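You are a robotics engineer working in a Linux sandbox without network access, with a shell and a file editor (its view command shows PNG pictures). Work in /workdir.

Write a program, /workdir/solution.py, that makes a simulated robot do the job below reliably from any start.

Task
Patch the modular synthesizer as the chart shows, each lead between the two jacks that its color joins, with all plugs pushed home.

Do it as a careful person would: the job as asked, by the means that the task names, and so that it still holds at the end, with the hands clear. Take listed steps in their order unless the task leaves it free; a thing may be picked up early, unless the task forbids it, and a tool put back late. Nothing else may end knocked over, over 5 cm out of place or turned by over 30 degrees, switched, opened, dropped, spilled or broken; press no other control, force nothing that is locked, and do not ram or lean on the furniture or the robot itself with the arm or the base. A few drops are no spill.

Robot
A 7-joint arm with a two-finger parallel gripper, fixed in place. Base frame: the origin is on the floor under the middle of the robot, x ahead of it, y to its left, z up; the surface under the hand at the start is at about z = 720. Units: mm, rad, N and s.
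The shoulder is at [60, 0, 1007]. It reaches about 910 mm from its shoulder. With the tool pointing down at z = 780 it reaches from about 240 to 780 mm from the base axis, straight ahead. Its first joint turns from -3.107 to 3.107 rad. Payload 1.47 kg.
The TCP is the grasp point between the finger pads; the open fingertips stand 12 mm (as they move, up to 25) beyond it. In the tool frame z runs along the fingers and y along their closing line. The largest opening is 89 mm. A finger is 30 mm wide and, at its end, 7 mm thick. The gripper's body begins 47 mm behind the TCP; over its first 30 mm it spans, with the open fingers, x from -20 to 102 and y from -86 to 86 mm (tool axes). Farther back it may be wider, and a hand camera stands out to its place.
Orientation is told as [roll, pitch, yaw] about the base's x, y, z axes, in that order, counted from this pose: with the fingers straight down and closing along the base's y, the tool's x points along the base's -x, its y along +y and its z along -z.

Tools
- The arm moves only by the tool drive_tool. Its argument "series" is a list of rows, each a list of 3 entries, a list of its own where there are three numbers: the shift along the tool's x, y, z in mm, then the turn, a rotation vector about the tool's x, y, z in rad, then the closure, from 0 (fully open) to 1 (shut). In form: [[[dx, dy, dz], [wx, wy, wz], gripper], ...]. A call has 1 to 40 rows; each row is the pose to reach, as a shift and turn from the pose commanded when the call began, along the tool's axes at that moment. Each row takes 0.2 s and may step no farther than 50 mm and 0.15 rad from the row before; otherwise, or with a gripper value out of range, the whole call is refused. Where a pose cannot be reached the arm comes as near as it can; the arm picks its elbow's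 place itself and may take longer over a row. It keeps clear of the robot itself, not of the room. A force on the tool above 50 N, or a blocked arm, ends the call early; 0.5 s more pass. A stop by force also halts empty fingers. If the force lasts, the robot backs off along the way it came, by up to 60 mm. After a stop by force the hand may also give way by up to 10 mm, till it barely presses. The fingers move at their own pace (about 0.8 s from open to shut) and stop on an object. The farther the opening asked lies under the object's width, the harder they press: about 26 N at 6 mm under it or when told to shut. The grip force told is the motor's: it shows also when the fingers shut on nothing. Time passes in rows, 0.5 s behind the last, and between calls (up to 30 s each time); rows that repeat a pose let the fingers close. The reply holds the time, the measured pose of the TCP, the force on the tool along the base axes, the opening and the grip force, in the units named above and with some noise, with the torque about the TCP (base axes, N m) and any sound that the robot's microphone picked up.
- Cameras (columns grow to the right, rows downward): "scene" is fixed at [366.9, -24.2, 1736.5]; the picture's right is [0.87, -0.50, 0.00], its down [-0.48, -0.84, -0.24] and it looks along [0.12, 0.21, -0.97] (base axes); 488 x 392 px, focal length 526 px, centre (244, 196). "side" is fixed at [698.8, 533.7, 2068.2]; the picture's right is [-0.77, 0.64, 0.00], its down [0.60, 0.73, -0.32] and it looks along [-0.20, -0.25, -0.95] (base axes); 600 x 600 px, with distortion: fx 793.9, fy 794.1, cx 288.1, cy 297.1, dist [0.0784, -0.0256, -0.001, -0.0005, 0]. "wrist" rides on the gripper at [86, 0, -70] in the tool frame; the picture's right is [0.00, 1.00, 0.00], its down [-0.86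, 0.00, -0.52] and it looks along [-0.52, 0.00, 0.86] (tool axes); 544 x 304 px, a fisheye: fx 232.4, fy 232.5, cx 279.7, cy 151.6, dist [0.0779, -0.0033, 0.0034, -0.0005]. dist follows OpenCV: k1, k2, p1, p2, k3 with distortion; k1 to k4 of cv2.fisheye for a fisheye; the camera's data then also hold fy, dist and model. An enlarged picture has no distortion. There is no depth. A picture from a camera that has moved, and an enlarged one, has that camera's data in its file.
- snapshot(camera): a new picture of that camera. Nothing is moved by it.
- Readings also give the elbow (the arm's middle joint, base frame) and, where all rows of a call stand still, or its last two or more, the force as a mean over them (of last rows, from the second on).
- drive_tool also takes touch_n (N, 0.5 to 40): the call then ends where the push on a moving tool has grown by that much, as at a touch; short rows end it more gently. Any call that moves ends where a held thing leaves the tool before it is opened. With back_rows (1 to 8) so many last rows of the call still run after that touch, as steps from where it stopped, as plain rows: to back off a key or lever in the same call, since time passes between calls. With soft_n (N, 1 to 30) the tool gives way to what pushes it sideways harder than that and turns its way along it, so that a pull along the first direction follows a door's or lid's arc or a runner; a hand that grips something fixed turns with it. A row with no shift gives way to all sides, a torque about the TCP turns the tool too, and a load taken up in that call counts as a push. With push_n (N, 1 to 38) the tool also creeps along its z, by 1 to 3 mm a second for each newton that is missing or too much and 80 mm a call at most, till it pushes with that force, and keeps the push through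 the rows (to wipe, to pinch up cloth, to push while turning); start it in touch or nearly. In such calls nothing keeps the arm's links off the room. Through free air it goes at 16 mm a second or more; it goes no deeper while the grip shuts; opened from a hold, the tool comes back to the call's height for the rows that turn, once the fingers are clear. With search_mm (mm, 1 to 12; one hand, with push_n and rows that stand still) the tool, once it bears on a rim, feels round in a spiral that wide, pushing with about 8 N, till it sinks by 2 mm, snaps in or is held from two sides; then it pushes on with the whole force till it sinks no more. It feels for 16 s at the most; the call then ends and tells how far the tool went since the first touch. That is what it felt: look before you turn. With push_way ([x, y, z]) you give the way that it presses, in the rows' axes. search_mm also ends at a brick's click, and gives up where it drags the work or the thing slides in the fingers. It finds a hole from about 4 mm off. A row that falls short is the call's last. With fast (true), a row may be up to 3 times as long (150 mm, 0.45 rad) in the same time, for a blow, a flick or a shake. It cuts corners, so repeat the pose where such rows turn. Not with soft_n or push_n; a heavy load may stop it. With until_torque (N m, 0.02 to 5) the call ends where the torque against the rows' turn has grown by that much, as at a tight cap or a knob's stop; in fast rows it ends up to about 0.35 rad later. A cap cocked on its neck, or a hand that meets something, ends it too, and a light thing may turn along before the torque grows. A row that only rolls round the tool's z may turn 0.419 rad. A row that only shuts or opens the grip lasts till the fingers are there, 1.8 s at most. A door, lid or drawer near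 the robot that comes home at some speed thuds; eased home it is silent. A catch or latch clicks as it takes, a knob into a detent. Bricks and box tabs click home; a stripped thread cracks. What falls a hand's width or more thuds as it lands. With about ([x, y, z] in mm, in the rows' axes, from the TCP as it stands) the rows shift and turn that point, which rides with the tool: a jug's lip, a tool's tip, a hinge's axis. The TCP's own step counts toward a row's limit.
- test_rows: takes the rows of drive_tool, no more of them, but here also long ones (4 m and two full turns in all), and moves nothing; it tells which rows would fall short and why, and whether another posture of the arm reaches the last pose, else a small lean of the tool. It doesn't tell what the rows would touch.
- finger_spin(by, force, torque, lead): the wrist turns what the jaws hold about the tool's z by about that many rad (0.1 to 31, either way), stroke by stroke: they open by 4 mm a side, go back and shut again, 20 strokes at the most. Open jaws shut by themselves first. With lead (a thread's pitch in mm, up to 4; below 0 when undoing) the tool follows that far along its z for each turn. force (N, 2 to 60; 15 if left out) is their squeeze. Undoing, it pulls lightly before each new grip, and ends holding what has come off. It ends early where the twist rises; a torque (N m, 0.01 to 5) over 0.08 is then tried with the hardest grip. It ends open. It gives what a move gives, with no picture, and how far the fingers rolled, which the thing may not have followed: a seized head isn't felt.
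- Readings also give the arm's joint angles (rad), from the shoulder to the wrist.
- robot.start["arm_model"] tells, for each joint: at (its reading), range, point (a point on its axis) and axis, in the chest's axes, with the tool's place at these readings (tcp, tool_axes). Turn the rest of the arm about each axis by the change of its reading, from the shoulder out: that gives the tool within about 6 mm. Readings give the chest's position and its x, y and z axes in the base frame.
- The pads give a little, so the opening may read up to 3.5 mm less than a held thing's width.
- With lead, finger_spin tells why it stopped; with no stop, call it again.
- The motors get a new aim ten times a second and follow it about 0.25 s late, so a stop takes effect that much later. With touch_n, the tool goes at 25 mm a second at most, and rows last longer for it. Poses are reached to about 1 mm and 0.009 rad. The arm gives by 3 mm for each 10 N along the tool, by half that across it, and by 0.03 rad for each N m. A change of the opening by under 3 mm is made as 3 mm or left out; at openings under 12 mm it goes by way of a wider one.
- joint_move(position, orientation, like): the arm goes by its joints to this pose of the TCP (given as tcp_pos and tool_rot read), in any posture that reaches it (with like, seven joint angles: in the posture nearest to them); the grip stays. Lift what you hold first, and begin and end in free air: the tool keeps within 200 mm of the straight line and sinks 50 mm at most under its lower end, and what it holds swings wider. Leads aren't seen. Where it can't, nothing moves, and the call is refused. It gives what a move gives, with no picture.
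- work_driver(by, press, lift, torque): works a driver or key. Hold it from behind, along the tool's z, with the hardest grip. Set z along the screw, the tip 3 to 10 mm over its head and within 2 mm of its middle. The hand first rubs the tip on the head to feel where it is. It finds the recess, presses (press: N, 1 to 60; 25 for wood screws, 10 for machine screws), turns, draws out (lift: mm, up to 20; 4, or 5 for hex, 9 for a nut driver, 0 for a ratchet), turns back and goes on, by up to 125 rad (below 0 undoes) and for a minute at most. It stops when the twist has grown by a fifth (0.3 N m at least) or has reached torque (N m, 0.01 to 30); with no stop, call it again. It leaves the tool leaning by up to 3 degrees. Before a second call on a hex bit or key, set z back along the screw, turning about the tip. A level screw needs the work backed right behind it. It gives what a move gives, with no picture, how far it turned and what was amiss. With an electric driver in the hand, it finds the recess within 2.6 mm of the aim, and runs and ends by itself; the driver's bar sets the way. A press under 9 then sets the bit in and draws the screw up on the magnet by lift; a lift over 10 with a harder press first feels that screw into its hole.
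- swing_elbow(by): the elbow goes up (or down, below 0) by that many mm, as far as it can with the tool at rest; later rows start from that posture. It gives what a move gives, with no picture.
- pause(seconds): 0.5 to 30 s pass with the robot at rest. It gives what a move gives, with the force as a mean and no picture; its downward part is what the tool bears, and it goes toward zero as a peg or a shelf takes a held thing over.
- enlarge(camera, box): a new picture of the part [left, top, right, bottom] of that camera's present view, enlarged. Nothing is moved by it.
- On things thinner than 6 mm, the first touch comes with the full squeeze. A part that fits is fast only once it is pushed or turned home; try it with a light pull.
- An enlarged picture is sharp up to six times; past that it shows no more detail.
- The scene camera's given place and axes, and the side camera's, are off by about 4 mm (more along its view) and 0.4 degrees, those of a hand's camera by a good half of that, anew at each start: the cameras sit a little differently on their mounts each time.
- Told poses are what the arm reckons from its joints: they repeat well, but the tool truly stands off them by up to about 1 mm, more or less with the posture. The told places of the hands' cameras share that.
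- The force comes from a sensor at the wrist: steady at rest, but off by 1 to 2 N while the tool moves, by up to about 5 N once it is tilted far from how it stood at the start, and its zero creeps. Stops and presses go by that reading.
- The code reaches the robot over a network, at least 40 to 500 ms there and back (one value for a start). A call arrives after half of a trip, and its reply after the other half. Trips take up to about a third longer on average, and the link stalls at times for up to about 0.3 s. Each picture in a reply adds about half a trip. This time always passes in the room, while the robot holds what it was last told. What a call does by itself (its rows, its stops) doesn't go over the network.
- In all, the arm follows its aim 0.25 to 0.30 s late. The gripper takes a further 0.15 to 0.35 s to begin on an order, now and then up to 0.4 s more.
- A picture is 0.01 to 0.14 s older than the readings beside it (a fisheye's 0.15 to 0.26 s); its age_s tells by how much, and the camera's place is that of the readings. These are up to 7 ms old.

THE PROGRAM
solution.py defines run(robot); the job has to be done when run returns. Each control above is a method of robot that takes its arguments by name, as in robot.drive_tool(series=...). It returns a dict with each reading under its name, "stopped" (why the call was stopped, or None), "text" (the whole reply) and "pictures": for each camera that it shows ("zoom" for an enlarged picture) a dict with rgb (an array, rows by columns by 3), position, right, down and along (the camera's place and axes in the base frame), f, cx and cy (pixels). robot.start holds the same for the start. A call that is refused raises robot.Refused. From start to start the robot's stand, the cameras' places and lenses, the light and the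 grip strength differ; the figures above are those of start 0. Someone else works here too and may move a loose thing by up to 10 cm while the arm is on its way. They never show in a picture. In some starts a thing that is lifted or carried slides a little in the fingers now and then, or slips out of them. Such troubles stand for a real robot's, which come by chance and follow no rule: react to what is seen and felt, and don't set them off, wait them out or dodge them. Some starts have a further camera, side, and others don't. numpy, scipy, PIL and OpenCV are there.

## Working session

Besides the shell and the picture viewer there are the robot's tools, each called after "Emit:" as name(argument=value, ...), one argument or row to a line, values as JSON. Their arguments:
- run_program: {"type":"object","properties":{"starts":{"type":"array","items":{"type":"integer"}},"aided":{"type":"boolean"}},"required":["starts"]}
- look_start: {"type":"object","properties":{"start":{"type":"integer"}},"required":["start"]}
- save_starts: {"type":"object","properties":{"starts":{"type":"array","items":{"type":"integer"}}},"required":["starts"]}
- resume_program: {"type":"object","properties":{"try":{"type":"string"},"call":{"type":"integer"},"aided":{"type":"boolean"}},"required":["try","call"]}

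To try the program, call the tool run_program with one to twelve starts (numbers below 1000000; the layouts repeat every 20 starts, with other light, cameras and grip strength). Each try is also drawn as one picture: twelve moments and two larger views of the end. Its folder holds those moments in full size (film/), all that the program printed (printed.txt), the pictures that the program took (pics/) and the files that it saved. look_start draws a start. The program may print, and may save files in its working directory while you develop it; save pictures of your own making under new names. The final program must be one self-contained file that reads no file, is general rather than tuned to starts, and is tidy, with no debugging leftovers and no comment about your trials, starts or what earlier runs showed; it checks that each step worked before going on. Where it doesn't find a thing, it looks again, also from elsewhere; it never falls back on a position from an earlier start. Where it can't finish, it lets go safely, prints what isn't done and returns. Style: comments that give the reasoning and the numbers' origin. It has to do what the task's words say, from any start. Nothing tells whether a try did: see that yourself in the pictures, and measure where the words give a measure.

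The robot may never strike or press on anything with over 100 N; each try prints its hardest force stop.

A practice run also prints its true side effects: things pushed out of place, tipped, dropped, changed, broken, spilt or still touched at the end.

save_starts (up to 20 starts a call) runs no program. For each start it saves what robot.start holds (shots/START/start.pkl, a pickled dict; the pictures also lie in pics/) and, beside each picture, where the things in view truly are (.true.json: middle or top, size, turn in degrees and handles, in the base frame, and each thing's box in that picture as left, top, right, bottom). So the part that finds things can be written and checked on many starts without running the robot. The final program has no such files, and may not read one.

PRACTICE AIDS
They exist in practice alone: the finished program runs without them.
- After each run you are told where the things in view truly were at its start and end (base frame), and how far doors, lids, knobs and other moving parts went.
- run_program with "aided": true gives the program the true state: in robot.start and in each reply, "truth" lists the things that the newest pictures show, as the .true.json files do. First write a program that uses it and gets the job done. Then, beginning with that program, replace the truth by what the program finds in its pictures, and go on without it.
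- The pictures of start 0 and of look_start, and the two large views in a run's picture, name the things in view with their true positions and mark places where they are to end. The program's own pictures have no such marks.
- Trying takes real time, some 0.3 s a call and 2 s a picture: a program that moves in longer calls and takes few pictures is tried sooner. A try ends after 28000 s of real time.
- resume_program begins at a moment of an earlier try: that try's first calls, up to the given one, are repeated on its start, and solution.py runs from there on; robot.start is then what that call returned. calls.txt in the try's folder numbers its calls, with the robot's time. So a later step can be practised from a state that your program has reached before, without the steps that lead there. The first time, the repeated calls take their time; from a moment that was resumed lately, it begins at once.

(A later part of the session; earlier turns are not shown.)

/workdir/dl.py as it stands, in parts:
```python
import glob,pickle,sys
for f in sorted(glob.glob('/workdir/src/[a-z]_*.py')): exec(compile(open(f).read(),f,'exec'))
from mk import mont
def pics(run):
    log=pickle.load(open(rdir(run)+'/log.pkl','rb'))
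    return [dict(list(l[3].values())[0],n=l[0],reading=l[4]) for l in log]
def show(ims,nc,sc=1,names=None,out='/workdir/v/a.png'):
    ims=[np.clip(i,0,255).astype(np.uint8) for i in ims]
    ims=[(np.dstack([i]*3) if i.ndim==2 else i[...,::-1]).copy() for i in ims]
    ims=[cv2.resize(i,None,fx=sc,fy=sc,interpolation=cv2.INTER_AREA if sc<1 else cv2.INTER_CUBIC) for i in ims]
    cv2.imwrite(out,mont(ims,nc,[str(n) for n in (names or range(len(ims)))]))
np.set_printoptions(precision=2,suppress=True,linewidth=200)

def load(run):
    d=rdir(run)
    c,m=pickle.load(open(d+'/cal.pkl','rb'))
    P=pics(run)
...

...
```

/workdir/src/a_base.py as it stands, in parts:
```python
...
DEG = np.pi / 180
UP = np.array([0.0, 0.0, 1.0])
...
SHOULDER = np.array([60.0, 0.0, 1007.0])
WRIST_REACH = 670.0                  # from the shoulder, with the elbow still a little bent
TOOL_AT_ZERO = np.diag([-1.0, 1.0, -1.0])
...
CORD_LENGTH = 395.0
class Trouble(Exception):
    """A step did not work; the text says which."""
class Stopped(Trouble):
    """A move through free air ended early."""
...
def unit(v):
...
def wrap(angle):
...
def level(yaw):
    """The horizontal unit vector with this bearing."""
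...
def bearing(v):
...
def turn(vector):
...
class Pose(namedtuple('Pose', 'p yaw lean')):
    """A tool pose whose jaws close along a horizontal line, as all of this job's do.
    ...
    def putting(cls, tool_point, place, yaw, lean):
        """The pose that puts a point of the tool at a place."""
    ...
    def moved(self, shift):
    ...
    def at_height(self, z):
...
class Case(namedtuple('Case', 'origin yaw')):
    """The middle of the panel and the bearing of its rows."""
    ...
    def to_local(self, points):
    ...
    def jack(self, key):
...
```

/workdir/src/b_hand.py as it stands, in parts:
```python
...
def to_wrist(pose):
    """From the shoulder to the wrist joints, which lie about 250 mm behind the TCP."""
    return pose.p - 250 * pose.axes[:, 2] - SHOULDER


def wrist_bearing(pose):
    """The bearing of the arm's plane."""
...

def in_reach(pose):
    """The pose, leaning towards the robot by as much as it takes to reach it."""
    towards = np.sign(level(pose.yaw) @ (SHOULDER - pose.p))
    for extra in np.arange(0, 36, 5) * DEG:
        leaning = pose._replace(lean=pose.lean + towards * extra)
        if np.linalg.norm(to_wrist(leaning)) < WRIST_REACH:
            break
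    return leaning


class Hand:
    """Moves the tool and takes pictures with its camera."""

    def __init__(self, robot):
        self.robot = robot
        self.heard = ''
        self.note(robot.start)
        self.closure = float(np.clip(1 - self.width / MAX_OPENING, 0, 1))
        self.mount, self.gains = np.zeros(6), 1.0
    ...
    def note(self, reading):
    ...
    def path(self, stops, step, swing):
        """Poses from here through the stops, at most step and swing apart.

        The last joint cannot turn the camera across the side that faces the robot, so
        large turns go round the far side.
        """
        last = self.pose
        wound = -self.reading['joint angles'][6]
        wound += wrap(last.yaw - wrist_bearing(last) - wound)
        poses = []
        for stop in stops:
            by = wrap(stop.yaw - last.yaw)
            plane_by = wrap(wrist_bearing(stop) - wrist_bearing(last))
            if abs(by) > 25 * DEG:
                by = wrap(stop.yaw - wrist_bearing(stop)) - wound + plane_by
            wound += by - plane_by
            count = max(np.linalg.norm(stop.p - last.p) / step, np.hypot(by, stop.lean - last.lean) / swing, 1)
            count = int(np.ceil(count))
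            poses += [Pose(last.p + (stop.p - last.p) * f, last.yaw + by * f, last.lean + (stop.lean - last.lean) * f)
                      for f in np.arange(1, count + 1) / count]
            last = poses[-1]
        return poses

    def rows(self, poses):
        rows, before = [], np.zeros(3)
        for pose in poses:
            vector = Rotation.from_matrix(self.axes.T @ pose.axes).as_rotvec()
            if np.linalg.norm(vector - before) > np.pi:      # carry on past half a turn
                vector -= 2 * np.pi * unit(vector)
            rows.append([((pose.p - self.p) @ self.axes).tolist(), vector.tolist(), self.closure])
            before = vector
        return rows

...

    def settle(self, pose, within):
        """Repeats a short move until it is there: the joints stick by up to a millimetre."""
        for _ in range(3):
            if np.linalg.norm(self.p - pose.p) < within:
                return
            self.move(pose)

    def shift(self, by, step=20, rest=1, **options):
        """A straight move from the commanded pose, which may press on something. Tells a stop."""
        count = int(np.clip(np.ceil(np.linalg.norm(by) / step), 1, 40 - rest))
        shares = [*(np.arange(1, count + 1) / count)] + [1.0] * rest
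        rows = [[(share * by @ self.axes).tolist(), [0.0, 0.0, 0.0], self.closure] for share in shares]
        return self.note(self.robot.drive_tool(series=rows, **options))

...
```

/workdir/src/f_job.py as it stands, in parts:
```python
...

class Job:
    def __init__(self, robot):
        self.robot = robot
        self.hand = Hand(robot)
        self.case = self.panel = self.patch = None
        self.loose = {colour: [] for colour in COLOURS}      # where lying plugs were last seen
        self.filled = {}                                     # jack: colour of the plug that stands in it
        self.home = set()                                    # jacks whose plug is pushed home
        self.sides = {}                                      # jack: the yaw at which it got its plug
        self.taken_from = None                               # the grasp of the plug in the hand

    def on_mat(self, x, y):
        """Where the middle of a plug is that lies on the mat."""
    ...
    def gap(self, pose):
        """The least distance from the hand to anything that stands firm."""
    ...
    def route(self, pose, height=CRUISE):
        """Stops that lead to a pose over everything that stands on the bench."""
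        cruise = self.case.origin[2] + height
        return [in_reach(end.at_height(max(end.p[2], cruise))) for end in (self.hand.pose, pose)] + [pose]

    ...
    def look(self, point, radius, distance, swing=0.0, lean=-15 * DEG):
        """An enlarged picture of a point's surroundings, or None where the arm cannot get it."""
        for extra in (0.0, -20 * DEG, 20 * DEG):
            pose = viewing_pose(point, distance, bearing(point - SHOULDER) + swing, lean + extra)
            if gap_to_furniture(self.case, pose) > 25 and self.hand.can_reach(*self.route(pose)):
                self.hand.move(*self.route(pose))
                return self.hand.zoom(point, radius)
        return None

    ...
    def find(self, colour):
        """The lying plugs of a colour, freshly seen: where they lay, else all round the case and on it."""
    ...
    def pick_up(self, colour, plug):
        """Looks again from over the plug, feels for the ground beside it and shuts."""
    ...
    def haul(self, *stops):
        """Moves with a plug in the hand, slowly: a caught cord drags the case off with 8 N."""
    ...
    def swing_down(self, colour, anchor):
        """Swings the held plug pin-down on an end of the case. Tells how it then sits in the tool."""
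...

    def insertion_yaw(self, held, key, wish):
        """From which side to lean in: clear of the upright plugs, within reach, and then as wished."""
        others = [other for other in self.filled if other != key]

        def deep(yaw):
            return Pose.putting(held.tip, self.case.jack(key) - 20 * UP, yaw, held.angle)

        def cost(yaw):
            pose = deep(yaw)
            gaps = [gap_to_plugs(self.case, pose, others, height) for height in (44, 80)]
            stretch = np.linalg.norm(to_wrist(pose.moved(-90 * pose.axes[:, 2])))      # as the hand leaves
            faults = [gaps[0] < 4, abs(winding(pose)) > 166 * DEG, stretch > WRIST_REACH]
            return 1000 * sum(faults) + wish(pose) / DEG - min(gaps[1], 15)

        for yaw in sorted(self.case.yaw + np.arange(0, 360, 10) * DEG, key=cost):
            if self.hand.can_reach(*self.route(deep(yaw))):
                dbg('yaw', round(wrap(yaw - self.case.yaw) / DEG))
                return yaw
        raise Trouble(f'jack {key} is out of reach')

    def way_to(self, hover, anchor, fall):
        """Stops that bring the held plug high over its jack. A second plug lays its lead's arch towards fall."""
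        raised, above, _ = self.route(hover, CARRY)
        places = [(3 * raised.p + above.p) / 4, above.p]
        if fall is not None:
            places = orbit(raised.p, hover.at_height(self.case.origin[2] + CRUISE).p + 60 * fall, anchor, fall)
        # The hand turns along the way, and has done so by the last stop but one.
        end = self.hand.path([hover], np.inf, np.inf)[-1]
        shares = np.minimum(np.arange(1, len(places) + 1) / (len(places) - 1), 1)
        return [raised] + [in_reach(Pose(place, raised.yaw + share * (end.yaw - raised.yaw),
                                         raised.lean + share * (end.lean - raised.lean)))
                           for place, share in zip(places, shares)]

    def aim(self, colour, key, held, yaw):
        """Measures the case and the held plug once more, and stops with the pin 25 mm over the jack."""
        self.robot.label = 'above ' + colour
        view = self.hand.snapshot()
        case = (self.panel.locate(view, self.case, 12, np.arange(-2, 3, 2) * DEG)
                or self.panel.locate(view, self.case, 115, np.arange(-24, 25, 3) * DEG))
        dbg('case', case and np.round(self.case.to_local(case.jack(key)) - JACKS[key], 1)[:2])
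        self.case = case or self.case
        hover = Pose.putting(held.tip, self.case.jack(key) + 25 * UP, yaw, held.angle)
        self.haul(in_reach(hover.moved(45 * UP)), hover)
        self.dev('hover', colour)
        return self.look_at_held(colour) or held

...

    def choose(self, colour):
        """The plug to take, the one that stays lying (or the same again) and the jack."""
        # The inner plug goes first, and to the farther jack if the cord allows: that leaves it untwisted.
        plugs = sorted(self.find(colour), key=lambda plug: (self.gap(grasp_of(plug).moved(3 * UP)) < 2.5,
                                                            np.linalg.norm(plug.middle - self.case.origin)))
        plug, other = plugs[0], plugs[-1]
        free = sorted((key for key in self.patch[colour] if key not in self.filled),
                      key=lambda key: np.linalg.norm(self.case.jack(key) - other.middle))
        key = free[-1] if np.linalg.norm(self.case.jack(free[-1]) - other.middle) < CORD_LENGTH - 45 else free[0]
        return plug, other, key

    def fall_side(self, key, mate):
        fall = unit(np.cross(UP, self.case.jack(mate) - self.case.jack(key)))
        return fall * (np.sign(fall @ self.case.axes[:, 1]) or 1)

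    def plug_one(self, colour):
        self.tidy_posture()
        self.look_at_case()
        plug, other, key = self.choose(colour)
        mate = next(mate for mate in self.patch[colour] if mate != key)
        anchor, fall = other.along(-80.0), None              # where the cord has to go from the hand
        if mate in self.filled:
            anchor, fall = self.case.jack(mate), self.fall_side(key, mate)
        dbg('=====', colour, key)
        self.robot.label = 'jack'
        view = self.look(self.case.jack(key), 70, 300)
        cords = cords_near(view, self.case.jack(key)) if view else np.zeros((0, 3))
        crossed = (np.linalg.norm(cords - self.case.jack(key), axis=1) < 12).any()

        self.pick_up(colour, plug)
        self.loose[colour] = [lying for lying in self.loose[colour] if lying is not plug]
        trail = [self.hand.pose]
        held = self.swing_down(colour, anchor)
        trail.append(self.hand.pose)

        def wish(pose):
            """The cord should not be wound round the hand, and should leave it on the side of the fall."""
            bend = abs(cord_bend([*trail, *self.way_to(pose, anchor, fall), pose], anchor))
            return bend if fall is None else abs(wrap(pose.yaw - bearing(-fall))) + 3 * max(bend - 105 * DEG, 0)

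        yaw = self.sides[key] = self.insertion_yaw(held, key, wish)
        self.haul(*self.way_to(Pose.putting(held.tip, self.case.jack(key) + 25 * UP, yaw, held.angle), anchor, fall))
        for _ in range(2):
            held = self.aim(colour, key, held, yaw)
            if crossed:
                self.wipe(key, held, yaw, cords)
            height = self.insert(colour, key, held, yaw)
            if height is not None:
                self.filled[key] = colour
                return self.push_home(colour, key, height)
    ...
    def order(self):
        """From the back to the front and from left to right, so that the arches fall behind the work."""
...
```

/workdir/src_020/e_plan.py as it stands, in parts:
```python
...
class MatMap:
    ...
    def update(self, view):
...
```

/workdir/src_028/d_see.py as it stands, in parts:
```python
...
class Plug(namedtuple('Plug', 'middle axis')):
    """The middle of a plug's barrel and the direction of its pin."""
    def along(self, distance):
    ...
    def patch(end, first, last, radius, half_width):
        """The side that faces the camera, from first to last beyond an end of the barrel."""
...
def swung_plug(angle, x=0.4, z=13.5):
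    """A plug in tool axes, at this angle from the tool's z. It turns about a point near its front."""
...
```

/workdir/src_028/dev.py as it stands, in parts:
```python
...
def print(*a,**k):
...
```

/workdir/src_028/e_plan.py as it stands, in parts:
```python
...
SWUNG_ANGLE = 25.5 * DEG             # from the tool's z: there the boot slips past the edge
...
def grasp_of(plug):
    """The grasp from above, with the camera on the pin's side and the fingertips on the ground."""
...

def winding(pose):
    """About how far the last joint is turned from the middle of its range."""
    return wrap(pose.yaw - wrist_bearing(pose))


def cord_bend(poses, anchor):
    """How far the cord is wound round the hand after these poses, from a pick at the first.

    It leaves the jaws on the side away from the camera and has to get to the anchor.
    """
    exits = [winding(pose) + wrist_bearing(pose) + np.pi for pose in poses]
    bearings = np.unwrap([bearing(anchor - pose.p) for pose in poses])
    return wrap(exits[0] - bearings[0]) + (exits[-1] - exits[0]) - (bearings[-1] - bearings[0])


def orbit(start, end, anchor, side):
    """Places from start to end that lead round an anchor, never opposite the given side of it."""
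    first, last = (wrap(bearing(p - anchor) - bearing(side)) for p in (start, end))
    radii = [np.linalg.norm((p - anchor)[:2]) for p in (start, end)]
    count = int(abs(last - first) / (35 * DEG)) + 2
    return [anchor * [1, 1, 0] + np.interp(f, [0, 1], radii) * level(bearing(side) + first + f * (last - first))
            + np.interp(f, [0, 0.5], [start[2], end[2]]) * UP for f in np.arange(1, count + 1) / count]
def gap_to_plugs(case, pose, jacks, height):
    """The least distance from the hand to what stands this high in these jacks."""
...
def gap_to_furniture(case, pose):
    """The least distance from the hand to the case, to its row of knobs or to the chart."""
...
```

Emit:
resume_program(
  try="028_start20",
  call=322,
)

```text
start 20: the program ran to its end; ended at 912 s after 111 calls; force stops 0; side effects: none; picture: runs/034_start20/film.png
truly, at the start (base frame, mm): red patch lead middle [268.0, 522.0, 732.0]; red patch plug middle [155.0, 441.0, 737.0], turned -45.0 degrees; red patch plug middle [186.0, 409.0, 737.0], turned -45.0 degrees; yellow patch lead middle [734.0, 55.0, 732.0]; yellow patch plug middle [621.0, -26.0, 737.0], turned -45.0 degrees; yellow patch plug middle [653.0, -58.0, 737.0], turned -45.0 degrees; green patch lead middle [335.0, 455.0, 732.0]; green patch plug middle [222.0, 374.0, 737.0], turned -45.0 degrees; green patch plug middle [254.0, 342.0, 737.0], turned -45.0 degrees; blue patch lead middle [667.0, 122.0, 732.0]; blue patch plug middle [554.0, 41.0, 737.0], turned -45.0 degrees; blue patch plug middle [586.0, 10.0, 737.0], turned -45.0 degrees; white patch lead middle [415.0, 156.0, 732.0]; white patch plug middle [302.0, 237.0, 737.0], turned -145.0 degrees; white patch plug middle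 [334.0, 269.0, 737.0], turned 62.0 degrees; modular synthesizer case middle [488.0, 276.0, 759.0], turned -45.0 degrees
truly, at the end (base frame, mm): red patch lead middle [440.0, 415.0, 798.0]; red patch plug middle [415.0, 367.0, 786.0], turned -120.0 degrees; red patch plug middle [456.0, 326.0, 786.0], turned -75.0 degrees; yellow patch lead middle [469.0, 370.0, 818.0]; yellow patch plug middle [497.0, 284.0, 786.0], turned -49.0 degrees; yellow patch plug middle [381.0, 333.0, 786.0], turned 21.0 degrees; green patch lead middle [487.0, 349.0, 824.0]; green patch plug middle [422.0, 291.0, 786.0], turned -40.0 degrees; green patch plug middle [538.0, 243.0, 786.0], turned -84.0 degrees; blue patch lead middle [667.0, 122.0, 732.0]; blue patch plug middle [554.0, 41.0, 737.0], turned -45.0 degrees; blue patch plug middle [586.0, 10.0, 737.0], turned -45.0 degrees; white patch lead middle [509.0, 279.0, 835.0]; white patch plug middle [578.0, 202.0, 786.0], turned 164.0 degrees; white patch plug middle [504.0, 209.0, 786.0], turned 115.0 degrees; modular synthesizer case middle [488.0, 276.0, 759.0], turned -45.0 degrees
```

Emit:
resume_program(
  try="028_start20",
  call=322,
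)

```text
start 20: the program ran to its end; ended at 905 s after 105 calls; force stops 0; side effects: none; picture: runs/035_start20/film.png
truly, at the start (base frame, mm): red patch lead middle [268.0, 522.0, 732.0]; red patch plug middle [155.0, 441.0, 737.0], turned -45.0 degrees; red patch plug middle [186.0, 409.0, 737.0], turned -45.0 degrees; yellow patch lead middle [734.0, 55.0, 732.0]; yellow patch plug middle [621.0, -26.0, 737.0], turned -45.0 degrees; yellow patch plug middle [653.0, -58.0, 737.0], turned -45.0 degrees; green patch lead middle [335.0, 455.0, 732.0]; green patch plug middle [222.0, 374.0, 737.0], turned -45.0 degrees; green patch plug middle [254.0, 342.0, 737.0], turned -45.0 degrees; blue patch lead middle [667.0, 122.0, 732.0]; blue patch plug middle [554.0, 41.0, 737.0], turned -45.0 degrees; blue patch plug middle [586.0, 10.0, 737.0], turned -45.0 degrees; white patch lead middle [415.0, 156.0, 732.0]; white patch plug middle [302.0, 237.0, 737.0], turned -145.0 degrees; white patch plug middle [334.0, 269.0, 737.0], turned 62.0 degrees; modular synthesizer case middle [488.0, 276.0, 759.0], turned -45.0 degrees
truly, at the end (base frame, mm): red patch lead middle [440.0, 415.0, 799.0]; red patch plug middle [415.0, 366.0, 786.0], turned -120.0 degrees; red patch plug middle [456.0, 326.0, 786.0], turned -75.0 degrees; yellow patch lead middle [470.0, 370.0, 821.0]; yellow patch plug middle [497.0, 285.0, 786.0], turned -49.0 degrees; yellow patch plug middle [381.0, 333.0, 786.0], turned 21.0 degrees; green patch lead middle [486.0, 349.0, 828.0]; green patch plug middle [422.0, 291.0, 786.0], turned -40.0 degrees; green patch plug middle [538.0, 243.0, 786.0], turned -84.0 degrees; blue patch lead middle [667.0, 122.0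, 732.0]; blue patch plug middle [554.0, 41.0, 737.0], turned -45.0 degrees; blue patch plug middle [586.0, 10.0, 737.0], turned -45.0 degrees; white patch lead middle [502.0, 176.0, 799.0]; white patch plug middle [503.0, 209.0, 786.0], turned -95.0 degrees; white patch plug middle [579.0, 202.0, 786.0], turned -26.0 degrees; modular synthesizer case middle [488.0, 276.0, 759.0], turned -45.0 degrees
```

Emit:
resume_program(
  try="028_start20",
  call=129,
)

```text
start 20: the program ran to its end; ended at 426 s after 80 calls; force stops 0; side effects: ps yellow lead b is still touched; picture: runs/036_start20/film.png
truly, at the start (base frame, mm): red patch lead middle [268.0, 522.0, 732.0]; red patch plug middle [155.0, 441.0, 737.0], turned -45.0 degrees; red patch plug middle [186.0, 409.0, 737.0], turned -45.0 degrees; yellow patch lead middle [734.0, 55.0, 732.0]; yellow patch plug middle [621.0, -26.0, 737.0], turned -45.0 degrees; yellow patch plug middle [653.0, -58.0, 737.0], turned -45.0 degrees; green patch lead middle [335.0, 455.0, 732.0]; green patch plug middle [222.0, 374.0, 737.0], turned -45.0 degrees; green patch plug middle [254.0, 342.0, 737.0], turned -45.0 degrees; blue patch lead middle [667.0, 122.0, 732.0]; blue patch plug middle [554.0, 41.0, 737.0], turned -45.0 degrees; blue patch plug middle [586.0, 10.0, 737.0], turned -45.0 degrees; white patch lead middle [415.0, 156.0, 732.0]; white patch plug middle [302.0, 237.0, 737.0], turned -145.0 degrees; white patch plug middle [334.0, 269.0, 737.0], turned 62.0 degrees; modular synthesizer case middle [488.0, 276.0, 759.0], turned -45.0 degrees
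truly, at the end (base frame, mm): red patch lead middle [437.0, 418.0, 807.0]; red patch plug middle [414.0, 366.0, 786.0], turned -120.0 degrees; red patch plug middle [455.0, 325.0, 786.0], turned -75.0 degrees; yellow patch lead middle [592.0, 329.0, 906.0]; yellow patch plug middle [496.0, 284.0, 786.0], turned -52.0 degrees; yellow patch plug middle [626.0, 364.0, 962.0], turned -121.0 degrees; green patch lead middle [335.0, 455.0, 732.0]; green patch plug middle [222.0, 374.0, 737.0], turned -45.0 degrees; green patch plug middle [254.0, 342.0, 737.0], turned -45.0 degrees; blue patch lead middle [667.0, 122.0, 732.0]; blue patch plug middle [554.0, 41.0, 737.0], turned -45.0 degrees; blue patch plug middle [586.0, 10.0, 737.0], turned -45.0 degrees; white patch lead middle [415.0, 156.0, 732.0]; white patch plug middle [302.0, 237.0, 737.0], turned -140.0 degrees; white patch plug middle [334.0, 269.0, 737.0], turned 147.0 degrees; patch chart middle [660.0, 447.0, 853.0], turned -45.0 degrees
1449, in g
    try: r=f(**k)
           ~^^^^^
           ~~~~~~~~~~~~^^
Refused: row 14 steps farther than a row can; nothing moved
```

```bash
cd /workdir && for r in 034 035 036; do grep -E '^(VARIANT|Trying|=====|yaw|WIPE|RELEAN|HOOKED|push|seen)' runs/${r}_start20/out.txt | tr '\n' '|' | cut -c1-600; echo; done; grep '   #' runs/036_start20/out.txt | tail -6 | cut -c1-200; python3 pv.py 034_start20,035_start20 'overview,above,end' 310 6
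```

```text
VARIANT dict(run='028_start20',first=(3,0),yaws=(-10,-90))|===== white (3, 0)|seen (-0.3,12.5) 25.8|yaw -10|seen (-0.5,12.4) 26.8|push 8 11.9 |push 22 -0.2 snap|===== white (4, 1)|seen (-0.0,12.5) 25.5|yaw -90|seen (-1.5,12.8) 25.2|push 8 10.5 |push 22 -0.3 snap|

VARIANT dict(run='028_start20',yaws=(230,-50))|===== white (4, 1)|seen (-0.3,12.3) 25.7|yaw -150|seen (-0.4,12.5) 27.2|push 8 8.6 |push 22 -3.4 snap|===== white (3, 0)|seen (-0.4,12.2) 28.3|yaw -50|seen (-0.6,12.5) 30.1|push 8 10.2 |push 22 -0.9 snap|

VARIANT dict(run='028_start20',colour='yellow',filled=['red'])|===== yellow (2, 1)|seen (0.2,12.4) 24.9|yaw -90|seen (-0.3,12.8) 24.6|push 8 11.5 |push 22 -0.1 snap|===== yellow (0, 0)|seen (0.2,12.1) 21.3|yaw -100|

   #75 shift n=4  t=407.9 p=[165.3 -55.2  36.4] F=[-0.2  0.6 -1. ] w=13.7 q=[ 0.5  0.3 -0.2  2.2 -0.5  0.6  1.5]  
   #76 enlarge pic17 look_at_held
   #77 test None
   #78 move n=25 {'touch_n': 4} t=422.8 p=[ 81.7 150.6 188.7] F=[-0.5 -0.5  0.2] w=13.7 q=[ 0.2  0.6  0.4  1.3  0.   1.1 -0.9]  
   #79 move n=27 {'touch_n': 4} t=425.6 p=[ 34.  161.5 193.1] F=[-0.1  0.8 -0.9] w=13.7 q=[ 0.6  1.1  0.2  0.4 -0.4  1.8 -1.2]  
   #80 drive_tool REFUSED row 14 steps farther than a row can; nothing moved
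```

View /workdir/v/a.png

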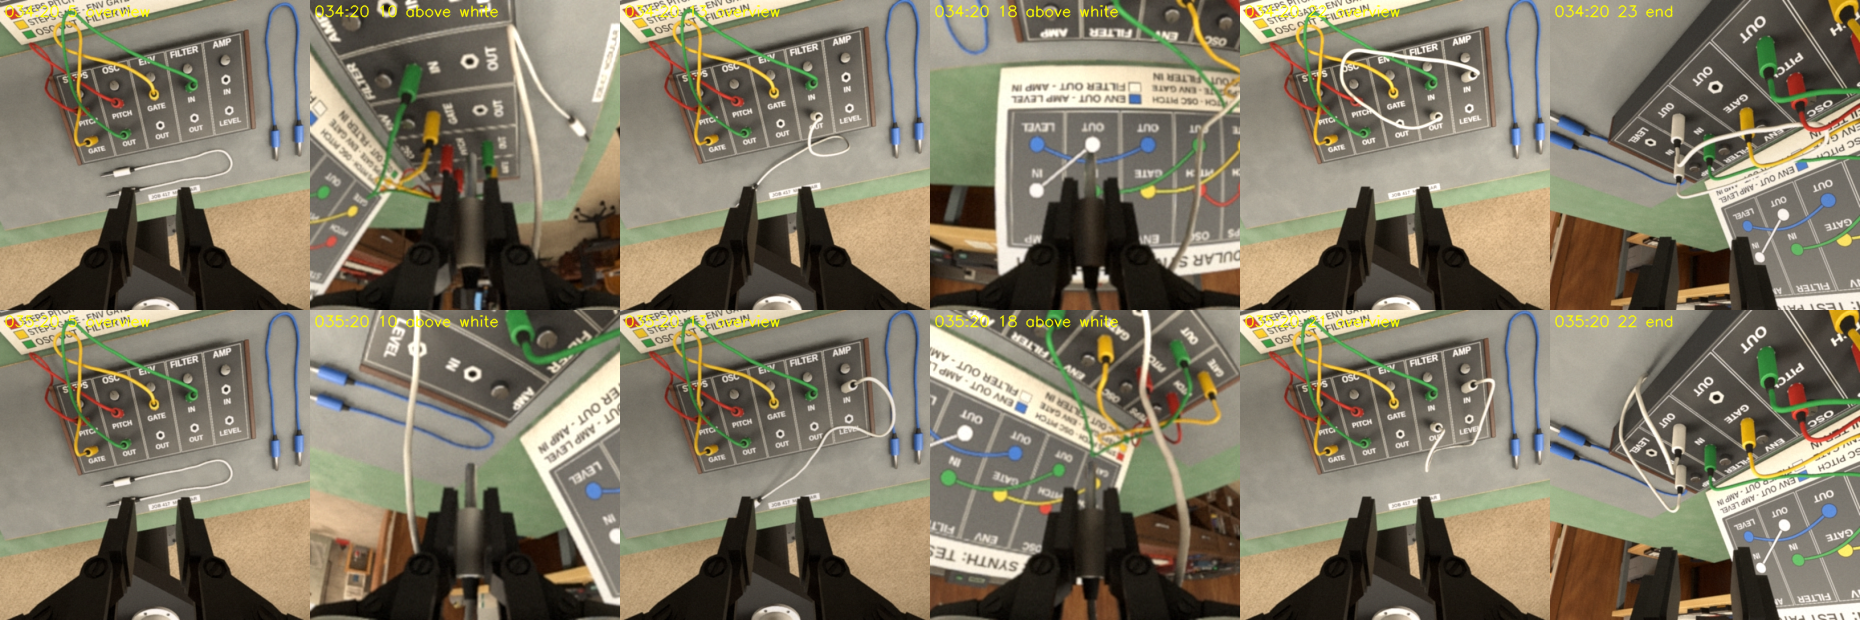

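```bash
cd /workdir && python3 - <<'EOF'
p='src/b_hand.py'; s=open(p).read()
i=s.index('def in_reach(pose)'); j=s.index('class Hand:')
s=s[:i]+'''def winding(pose):
    """About how far the last joint is turned from the middle of its range."""
    return wrap(pose.yaw - wrist_bearing(pose))


def heading(pose):
    """The pose's yaw as the last joint gets there: it cannot take the camera across the robot's side."""
    return wrist_bearing(pose) + winding(pose)


def reaching_axes(pose):
    """The pose's axes, tipped towards the robot by as much as it takes to reach it."""
    hinge = level(bearing(pose.p - SHOULDER) - 90 * DEG)
    for tip in np.arange(0, 45) * DEG:
        axes = turn(tip * hinge) @ pose.axes
        if np.linalg.norm(pose.p - WRIST_BEHIND * axes[:, 2] - SHOULDER) < WRIST_REACH:
            break
    return axes


'''+s[j:]
s=s.replace('''    """From the shoulder to the wrist joints, which lie about 250 mm behind the TCP."""
    return pose.p - 250 * pose.axes[:, 2] - SHOULDER''','''    """From the shoulder to the wrist joints."""
    return pose.p - WRIST_BEHIND * pose.axes[:, 2] - SHOULDER''')
s=s.replace('''        """Poses from here through the stops, at most step and swing apart.

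        The last joint cannot turn the camera across the side that faces the robot, so
        large turns go round the far side.
        """''','''        """Poses from here through the stops, at most step and swing apart. Large turns go round the far side."""''')
s=s.replace("by = wrap(stop.yaw - wrist_bearing(stop)) - wound + plane_by","by = winding(stop) - wound + plane_by")
i=s.index('    def rows(self'); j=s.index('    def settle(self')
s=s[:i]+'''    def offsets(self, poses):
        """The shifts and turns from here to the poses, six numbers each, beginning with here."""
        offsets = [np.zeros(6)]
        for pose in poses:
            vector = Rotation.from_matrix(self.axes.T @ reaching_axes(pose)).as_rotvec()
            if np.linalg.norm(vector - offsets[-1][3:]) > np.pi:         # carry on past half a turn
                vector -= 2 * np.pi * unit(vector)
            offsets.append(np.r_[(pose.p - self.p) @ self.axes, vector])
        return offsets

    def series(self, offsets):
        return [[offset[:3].tolist(), offset[3:].tolist(), self.closure] for offset in offsets]

    def can_reach(self, *stops):
        try:
            reply = self.robot.test_rows(series=self.series(self.offsets(self.path(stops, 200, 0.6))[1:]))
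        except self.robot.Refused:
            return False
        return not reply.get('would fall short')

    def drive(self, poses, **options):
        """Goes through as many of the poses as one call takes. Tells how many, and why it was stopped."""
        rows, count = [], 0
        for before, offset in itertools.pairwise(self.offsets(poses[:39])):
            by = offset - before
            parts = int(max(np.linalg.norm(by[:3]) / 48, np.linalg.norm(by[3:]) / 0.145)) + 1
            # Well under half a turn a call, so that the rows' rotation vectors step evenly.
            if rows and (len(rows) + parts > 39 or np.linalg.norm(offset[3:]) > 2.3):
                break
            rows += [before + by * part / parts for part in range(1, parts + 1)]
            count += 1
        return count, self.note(self.robot.drive_tool(series=self.series(rows + rows[-1:]), **options))

    def move(self, *stops, step=40, insist=False, **options):
        """Goes through the stops in free air and comes to rest.

        With insist it goes on after a stop by force, unless it is stopped again at once: the
        sensor's zero shifts by up to 5 N as the hand tilts.
        """
        poses, width, stalled = self.path(stops, step, 0.125), self.width, np.inf
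        while poses:
            count, stopped = self.drive(poses, **options)
            if stopped:
                if not insist or abs(self.width - width) > 2 or np.linalg.norm(self.p - stalled) < 20:
                    raise Stopped(f"a move was {stopped.split(';')[0]}")
                stalled = self.p
                count = np.argmin([np.linalg.norm(offset * [1, 1, 1, 100, 100, 100])
                                   for offset in self.offsets(poses[:count])[1:]])
            elif np.linalg.norm(self.p - poses[count - 1].p) > 12:
                raise Trouble('the arm fell short of its aim')
            poses = poses[count:]

'''+s[j:]
s=s.replace('''        rows = [[(share * by @ self.axes).tolist(), [0.0, 0.0, 0.0], self.closure] for share in shares]
        return self.note(self.robot.drive_tool(series=rows, **options))''','''        rows = np.outer(shares, np.r_[by @ self.axes, 0, 0, 0])
        return self.note(self.robot.drive_tool(series=self.series(rows), **options))''')
open(p,'w').write(s)

p='src/a_base.py'; s=open(p).read()
s=s.replace("WRIST_REACH = 670.0  ","WRIST_BEHIND = 250.0                 # from the TCP to the wrist joints\nWRIST_REACH = 670.0  ")
open(p,'w').write(s)

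p='src/e_plan.py'; s=open(p).read()
i=s.index('def winding(pose)'); j=s.index('def cord_bend')
s=s[:i]+'''def twist(turns, before, after):
    """The twist in a lead once its plugs have been turned and the line between them has gone from before to after.

    Two full turns count as none: the loop sheds them by swinging round under a plug.
    """
    return 2 * wrap(turns / 2 - bearing(after) + bearing(before))


'''+s[j:]
s=s.replace("exits = [winding(pose) + wrist_bearing(pose) + np.pi for pose in poses]","exits = [heading(pose) + np.pi for pose in poses]")
open(p,'w').write(s)

p='src/f_job.py'; s=open(p).read()
s=s.replace("return [in_reach(end.at_height(max(end.p[2], cruise))) for end in (self.hand.pose, pose)] + [pose]","return [end.at_height(max(end.p[2], cruise)) for end in (self.hand.pose, pose)] + [pose]")
s=s.replace("self.haul(in_reach(hover.moved(45 * UP)), hover)","self.haul(hover.moved(45 * UP), hover)")
s=s.replace('''            if gap_to_furniture(self.case, pose) > 25 and self.hand.can_reach(*self.route(pose)):''','''            if (gap_to_furniture(self.case, pose) > 25 and np.linalg.norm(to_wrist(pose)) < WRIST_REACH + 25
                    and self.hand.can_reach(*self.route(pose))):''')
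s=s.replace('''        return [raised] + [in_reach(Pose(place, raised.yaw + share * (end.yaw - raised.yaw),
                                         raised.lean + share * (end.lean - raised.lean)))
                           for place, share in zip(places, shares)]''','''        return [raised] + [Pose(place, raised.yaw + share * (end.yaw - raised.yaw),
                                raised.lean + share * (end.lean - raised.lean)) for place, share in zip(places, shares)]''')
i=s.index('    def insertion_yaw(self'); j=s.index('    def way_to(self')
s=s[:i]+'''    def approaches(self, key, held, standing):
        """Poses with the held plug deep in a jack, leaning to all sides, and what speaks against each."""
        poses, costs = [], []
        for yaw in self.case.yaw + np.arange(0, 360, 10) * DEG:
            pose = Pose.putting(held.tip, self.case.jack(key) - 20 * UP, yaw, held.angle)
            gaps = [gap_to_plugs(self.case, pose, standing, height) for height in (44, 80)]
            stretch = np.linalg.norm(to_wrist(pose.moved(-90 * pose.axes[:, 2])))      # as the hand leaves
            faults = [gaps[0] < 4, abs(winding(pose)) > 166 * DEG, stretch > WRIST_REACH]
            poses.append(pose)
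            costs.append((1000 * sum(faults) - min(gaps[1], 15)) * DEG)
        return poses, np.array(costs)

    def plan(self, colour, plugs):
        """Which plug goes first, to which jack, and from which sides the hand leans in for both.

        A loop that drops on the panel gets under a barrel. It stands clear when it is not twisted
        and when its cord leaves the hand for the back as the second plug goes in.
        """
        options = []
        for (plug, other), (key, mate) in itertools.product(itertools.permutations(plugs),
                                                            itertools.permutations(self.patch[colour])):
            firsts, first_costs = self.approaches(key, swung_plug(SWUNG_ANGLE), self.filled)
            seconds, second_costs = self.approaches(mate, swung_plug(SWUNG_ANGLE), [*self.filled, key])
            first_turns = np.array([heading(pose) - heading(grasp_of(plug)) for pose in firsts])
            second_turns = np.array([heading(pose) - heading(grasp_of(other)) for pose in seconds])
            line, drawn_out = plug.middle - other.middle, self.case.jack(key) - other.middle
            half_way = twist(first_turns, line, drawn_out)
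            at_end = twist(first_turns[:, None] + second_turns, line, self.case.jack(key) - self.case.jack(mate))
            astray = np.array([wrap(pose.yaw - self.case.yaw + 90 * DEG) for pose in seconds])
            costs = (first_costs + HALF_WAY * np.abs(half_way))[:, None] + second_costs + 3 * np.abs(astray) + np.abs(at_end)
            costs += 10 * (np.linalg.norm(drawn_out) > CORD_LENGTH - 45) + 50 * (not self.can_take(plug))
            first, second = np.unravel_index(costs.argmin(), costs.shape)
            dbg('option', np.round(self.case.to_local(plug.middle)[:2]), key, *[round(a / DEG) for a in (costs.min(), heading(firsts[first]) - self.case.yaw, heading(seconds[second]) - self.case.yaw, half_way[first], at_end[first, second])])
            options.append((costs.min(), plug, key, {key: heading(firsts[first]), mate: heading(seconds[second])}))
        return min(options, key=lambda option: option[0])[1:]

    def insertion_yaw(self, held, key):
        """The free side that is nearest to the planned one, or else to the front."""
        poses, costs = self.approaches(key, held, self.filled)
        costs += [abs(heading(pose) - self.headings[key]) if key in self.headings
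                  else abs(wrap(pose.yaw - self.case.yaw + 90 * DEG)) for pose in poses]
        for index in np.argsort(costs):
            if self.hand.can_reach(*self.route(poses[index])):
                dbg('yaw', round((heading(poses[index]) - self.case.yaw) / DEG))
                return poses[index].yaw
        raise Trouble(f'jack {key} is out of reach')

'''+s[j:]
i=s.index('    def choose(self'); j=s.index('    def fall_side(self')
s=s[:i]+'''    def can_take(self, plug):
        return self.gap(grasp_of(plug).moved(3 * UP)) > 2.5

    def choose(self, colour):
        """The plug to take and its jack."""
        plugs = self.find(colour)
        if len(plugs) < 2:
            free = [key for key in self.patch[colour] if key not in self.filled]
            return plugs[0], min(free, key=lambda key: np.linalg.norm(self.case.jack(key) - plugs[0].middle))
        plug, key, headings = self.plan(colour, plugs)
        self.headings.update(headings)
        return plug, key

'''+s[j:]
i=s.index("        plug, other, key = self.choose(colour)"); j=s.index("        dbg('=====', colour, key)")
s=s[:i]+'''        plug, key = self.choose(colour)
        self.loose[colour] = [lying for lying in self.loose[colour] if lying is not plug]
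        mate = next(mate for mate in self.patch[colour] if mate != key)
        anchor, fall = [plug, *self.loose[colour]][-1].along(-80.0), None      # where the cord has to go from the hand
        if mate in self.filled:
            anchor, fall = self.case.jack(mate), self.fall_side(key, mate)
'''+s[j:]
i=s.index("        self.pick_up(colour, plug)\n"); j=s.index("        self.haul(*self.way_to(")
s=s[:i]+'''        self.pick_up(colour, plug)
        held = self.swing_down(colour, anchor)
        yaw = self.sides[key] = self.insertion_yaw(held, key)
'''+s[j:]
s=s.replace("        self.sides = {}  ","        self.headings = {}                                   # jack: the planned heading of the hand\n        self.sides = {}  ")
s=s.replace("class Job:","HALF_WAY = 0.5\n\n\nclass Job:",1)
open(p,'w').write(s)
EOF
python3 -c "import sys; print(sys.version)"; grep -n in_reach src/*.py
cat > t11.py <<'EOF'
exec(open('/workdir/dl.py').read())
dbg=lambda *a:None
PATCH={'red':[(0,1),(1,1)],'yellow':[(0,0),(2,1)],'green':[(1,0),(3,1)],'blue':[(2,0),(4,0)],'white':[(3,0),(4,1)]}
L={'red':[(-308,-109,-90),(-353,-109,-90)],'green':[(-212,-109,-90),(-257,-109,-90)],'yellow':[(308,-109,-90),(353,-109,-90)],'blue':[(212,-109,-90),(257,-109,-90)],'white':[(-94,-114,180),(-94,-159,180)]}
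for HALF_WAY in (0.5,0.1):
 for o in [(488,276),(417,417),(523,452),(453,311),(559,276),(523,382)]:
    j=Job.__new__(Job); j.case=Case(np.array([*o,780.]),-45*DEG); j.filled={}; j.patch=PATCH
    out=[]
    for c in j.order():
        pl=[Plug(j.on_mat(x,y),level(j.case.yaw+a*DEG)) for x,y,a in L[c]]
        plug,key,h=j.plan(c,pl)
        out.append(f"{c[0]} {'inner' if plug is pl[0] else 'outer'} {key} {[round((v-j.case.yaw)/DEG) for v in h.values()]}")
        for k in PATCH[c]: j.filled[k]=c
    print(o,' | '.join(out))
EOF
time python3 t11.py
```

```text
3.13.15 (main, Aug  5 2026, 12:25:43) [GCC 15.3.0]
(488, 276) r outer (1, 1) [-80, 260] | y outer (2, 1) [240, 260] | g outer (1, 0) [-40, -90] | w inner (3, 0) [-10, -90] | b inner (2, 0) [-90, -90]
(417, 417) r inner (1, 1) [260, 270] | y outer (2, 1) [260, 270] | g outer (3, 1) [-40, 270] | w inner (4, 1) [10, 250] | b outer (2, 0) [260, -80]
(523, 452) r outer (1, 1) [-70, 260] | y outer (2, 1) [250, 260] | g outer (1, 0) [-50, -80] | w inner (3, 0) [-20, -80] | b outer (2, 0) [250, -80]
(453, 311) r outer (1, 1) [-70, 260] | y outer (2, 1) [250, 260] | g outer (1, 0) [-40, -90] | w inner (3, 0) [-10, -90] | b outer (2, 0) [250, -90]
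(559, 276) r outer (1, 1) [-70, 250] | y outer (2, 1) [-50, -80] | g outer (1, 0) [-40, -90] | w inner (3, 0) [-10, -90] | b inner (2, 0) [-90, -90]
(523, 382) r outer (1, 1) [-70, 260] | y outer (2, 1) [250, 260] | g outer (1, 0) [-50, -80] | w inner (3, 0) [-10, -90] | b outer (2, 0) [250, -90]
(488, 276) r outer (1, 1) [-80, 260] | y outer (2, 1) [-60, -70] | g outer (1, 0) [-50, -90] | w outer (4, 1) [-10, -90] | b inner (2, 0) [-90, -90]
(417, 417) r inner (1, 1) [260, 270] | y outer (2, 1) [260, 270] | g outer (3, 1) [-40, 270] | w inner (3, 0) [-20, -80] | b outer (2, 0) [260, -80]
(523, 452) r outer (1, 1) [-70, 260] | y outer (2, 1) [-70, -60] | g outer (1, 0) [-60, -80] | w inner (3, 0) [-20, -80] | b outer (2, 0) [250, -80]
(453, 311) r outer (1, 1) [-70, 260] | y outer (2, 1) [-60, -70] | g outer (1, 0) [-50, -90] | w outer (4, 1) [-10, -90] | b inner (2, 0) [-80, -90]
(559, 276) r inner (0, 1) [250, -80] | y outer (2, 1) [-50, -80] | g outer (1, 0) [-50, -90] | w outer (4, 1) [-20, -90] | b inner (2, 0) [-90, -90]
(523, 382) r outer (1, 1) [-70, 260] | y outer (2, 1) [-60, -70] | g outer (1, 0) [-60, -80] | w outer (4, 1) [-20, -90] | b inner (2, 0) [-80, -90]
real	0m11.745s
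user	0m11.731s
sys	0m0.070s
```

```bash
cd /workdir && ls && wc -l src/*.py && cat b.sh fin.py && cat t11.py
```

```text
__pycache__
b.sh
dl.py
ds27.pkl
e1.py
e2.py
fin.py
final.py
hd.py
held.pkl
hx.py
kin.py
last.sh
lib0.py
m1.py
m2.py
m3.py
mk.py
mont.py
o.sh
o2.sh
ov.py
pics
pr.sh
pv.py
queue.txt
reach.py
runs
shots
solution.py
src
src_020
src_024
src_025
src_026
src_027
src_028
start0
t1.py
t10.py
t11.py
t2.py
t3.py
t4.py
t5.py
t6.py
t7.py
t8.py
t9.py
tr.py
v
  200 src/a_base.py
  180 src/b_hand.py
  138 src/c_case.py
  297 src/d_see.py
   62 src/dev.py
   87 src/e_plan.py
  569 src/f_job.py
 1533 total
#!/bin/bash
# b.sh: dev build
cd /workdir; cat src/[a-z]_*.py src/dev.py hx.py e1.py > solution.py; python3 -m py_compile solution.py
# builds the final program from src/
import glob,re
s=''.join(open(f).read() for f in sorted(glob.glob('/workdir/src/[a-z]_*.py')))
s=''.join(l for l in s.splitlines(True) if not re.match(r'\s*(dbg\(|self\.dev\(|self\.robot\.label|robot\.job = )',l))
open('/workdir/final.py','w').write(s.rstrip()+'\n')
compile(s,'final','exec')
print(len(s.splitlines()),'lines; long:',[i+1 for i,l in enumerate(s.splitlines()) if len(l)>120])
exec(open('/workdir/dl.py').read())
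dbg=lambda *a:None
PATCH={'red':[(0,1),(1,1)],'yellow':[(0,0),(2,1)],'green':[(1,0),(3,1)],'blue':[(2,0),(4,0)],'white':[(3,0),(4,1)]}
L={'red':[(-308,-109,-90),(-353,-109,-90)],'green':[(-212,-109,-90),(-257,-109,-90)],'yellow':[(308,-109,-90),(353,-109,-90)],'blue':[(212,-109,-90),(257,-109,-90)],'white':[(-94,-114,180),(-94,-159,180)]}
for HALF_WAY in (0.5,0.1):
 for o in [(488,276),(417,417),(523,452),(453,311),(559,276),(523,382)]:
    j=Job.__new__(Job); j.case=Case(np.array([*o,780.]),-45*DEG); j.filled={}; j.patch=PATCH
    out=[]
    for c in j.order():
        pl=[Plug(j.on_mat(x,y),level(j.case.yaw+a*DEG)) for x,y,a in L[c]]
        plug,key,h=j.plan(c,pl)
        out.append(f"{c[0]} {'inner' if plug is pl[0] else 'outer'} {key} {[round((v-j.case.yaw)/DEG) for v in h.values()]}")
        for k in PATCH[c]: j.filled[k]=c
    print(o,' | '.join(out))
```

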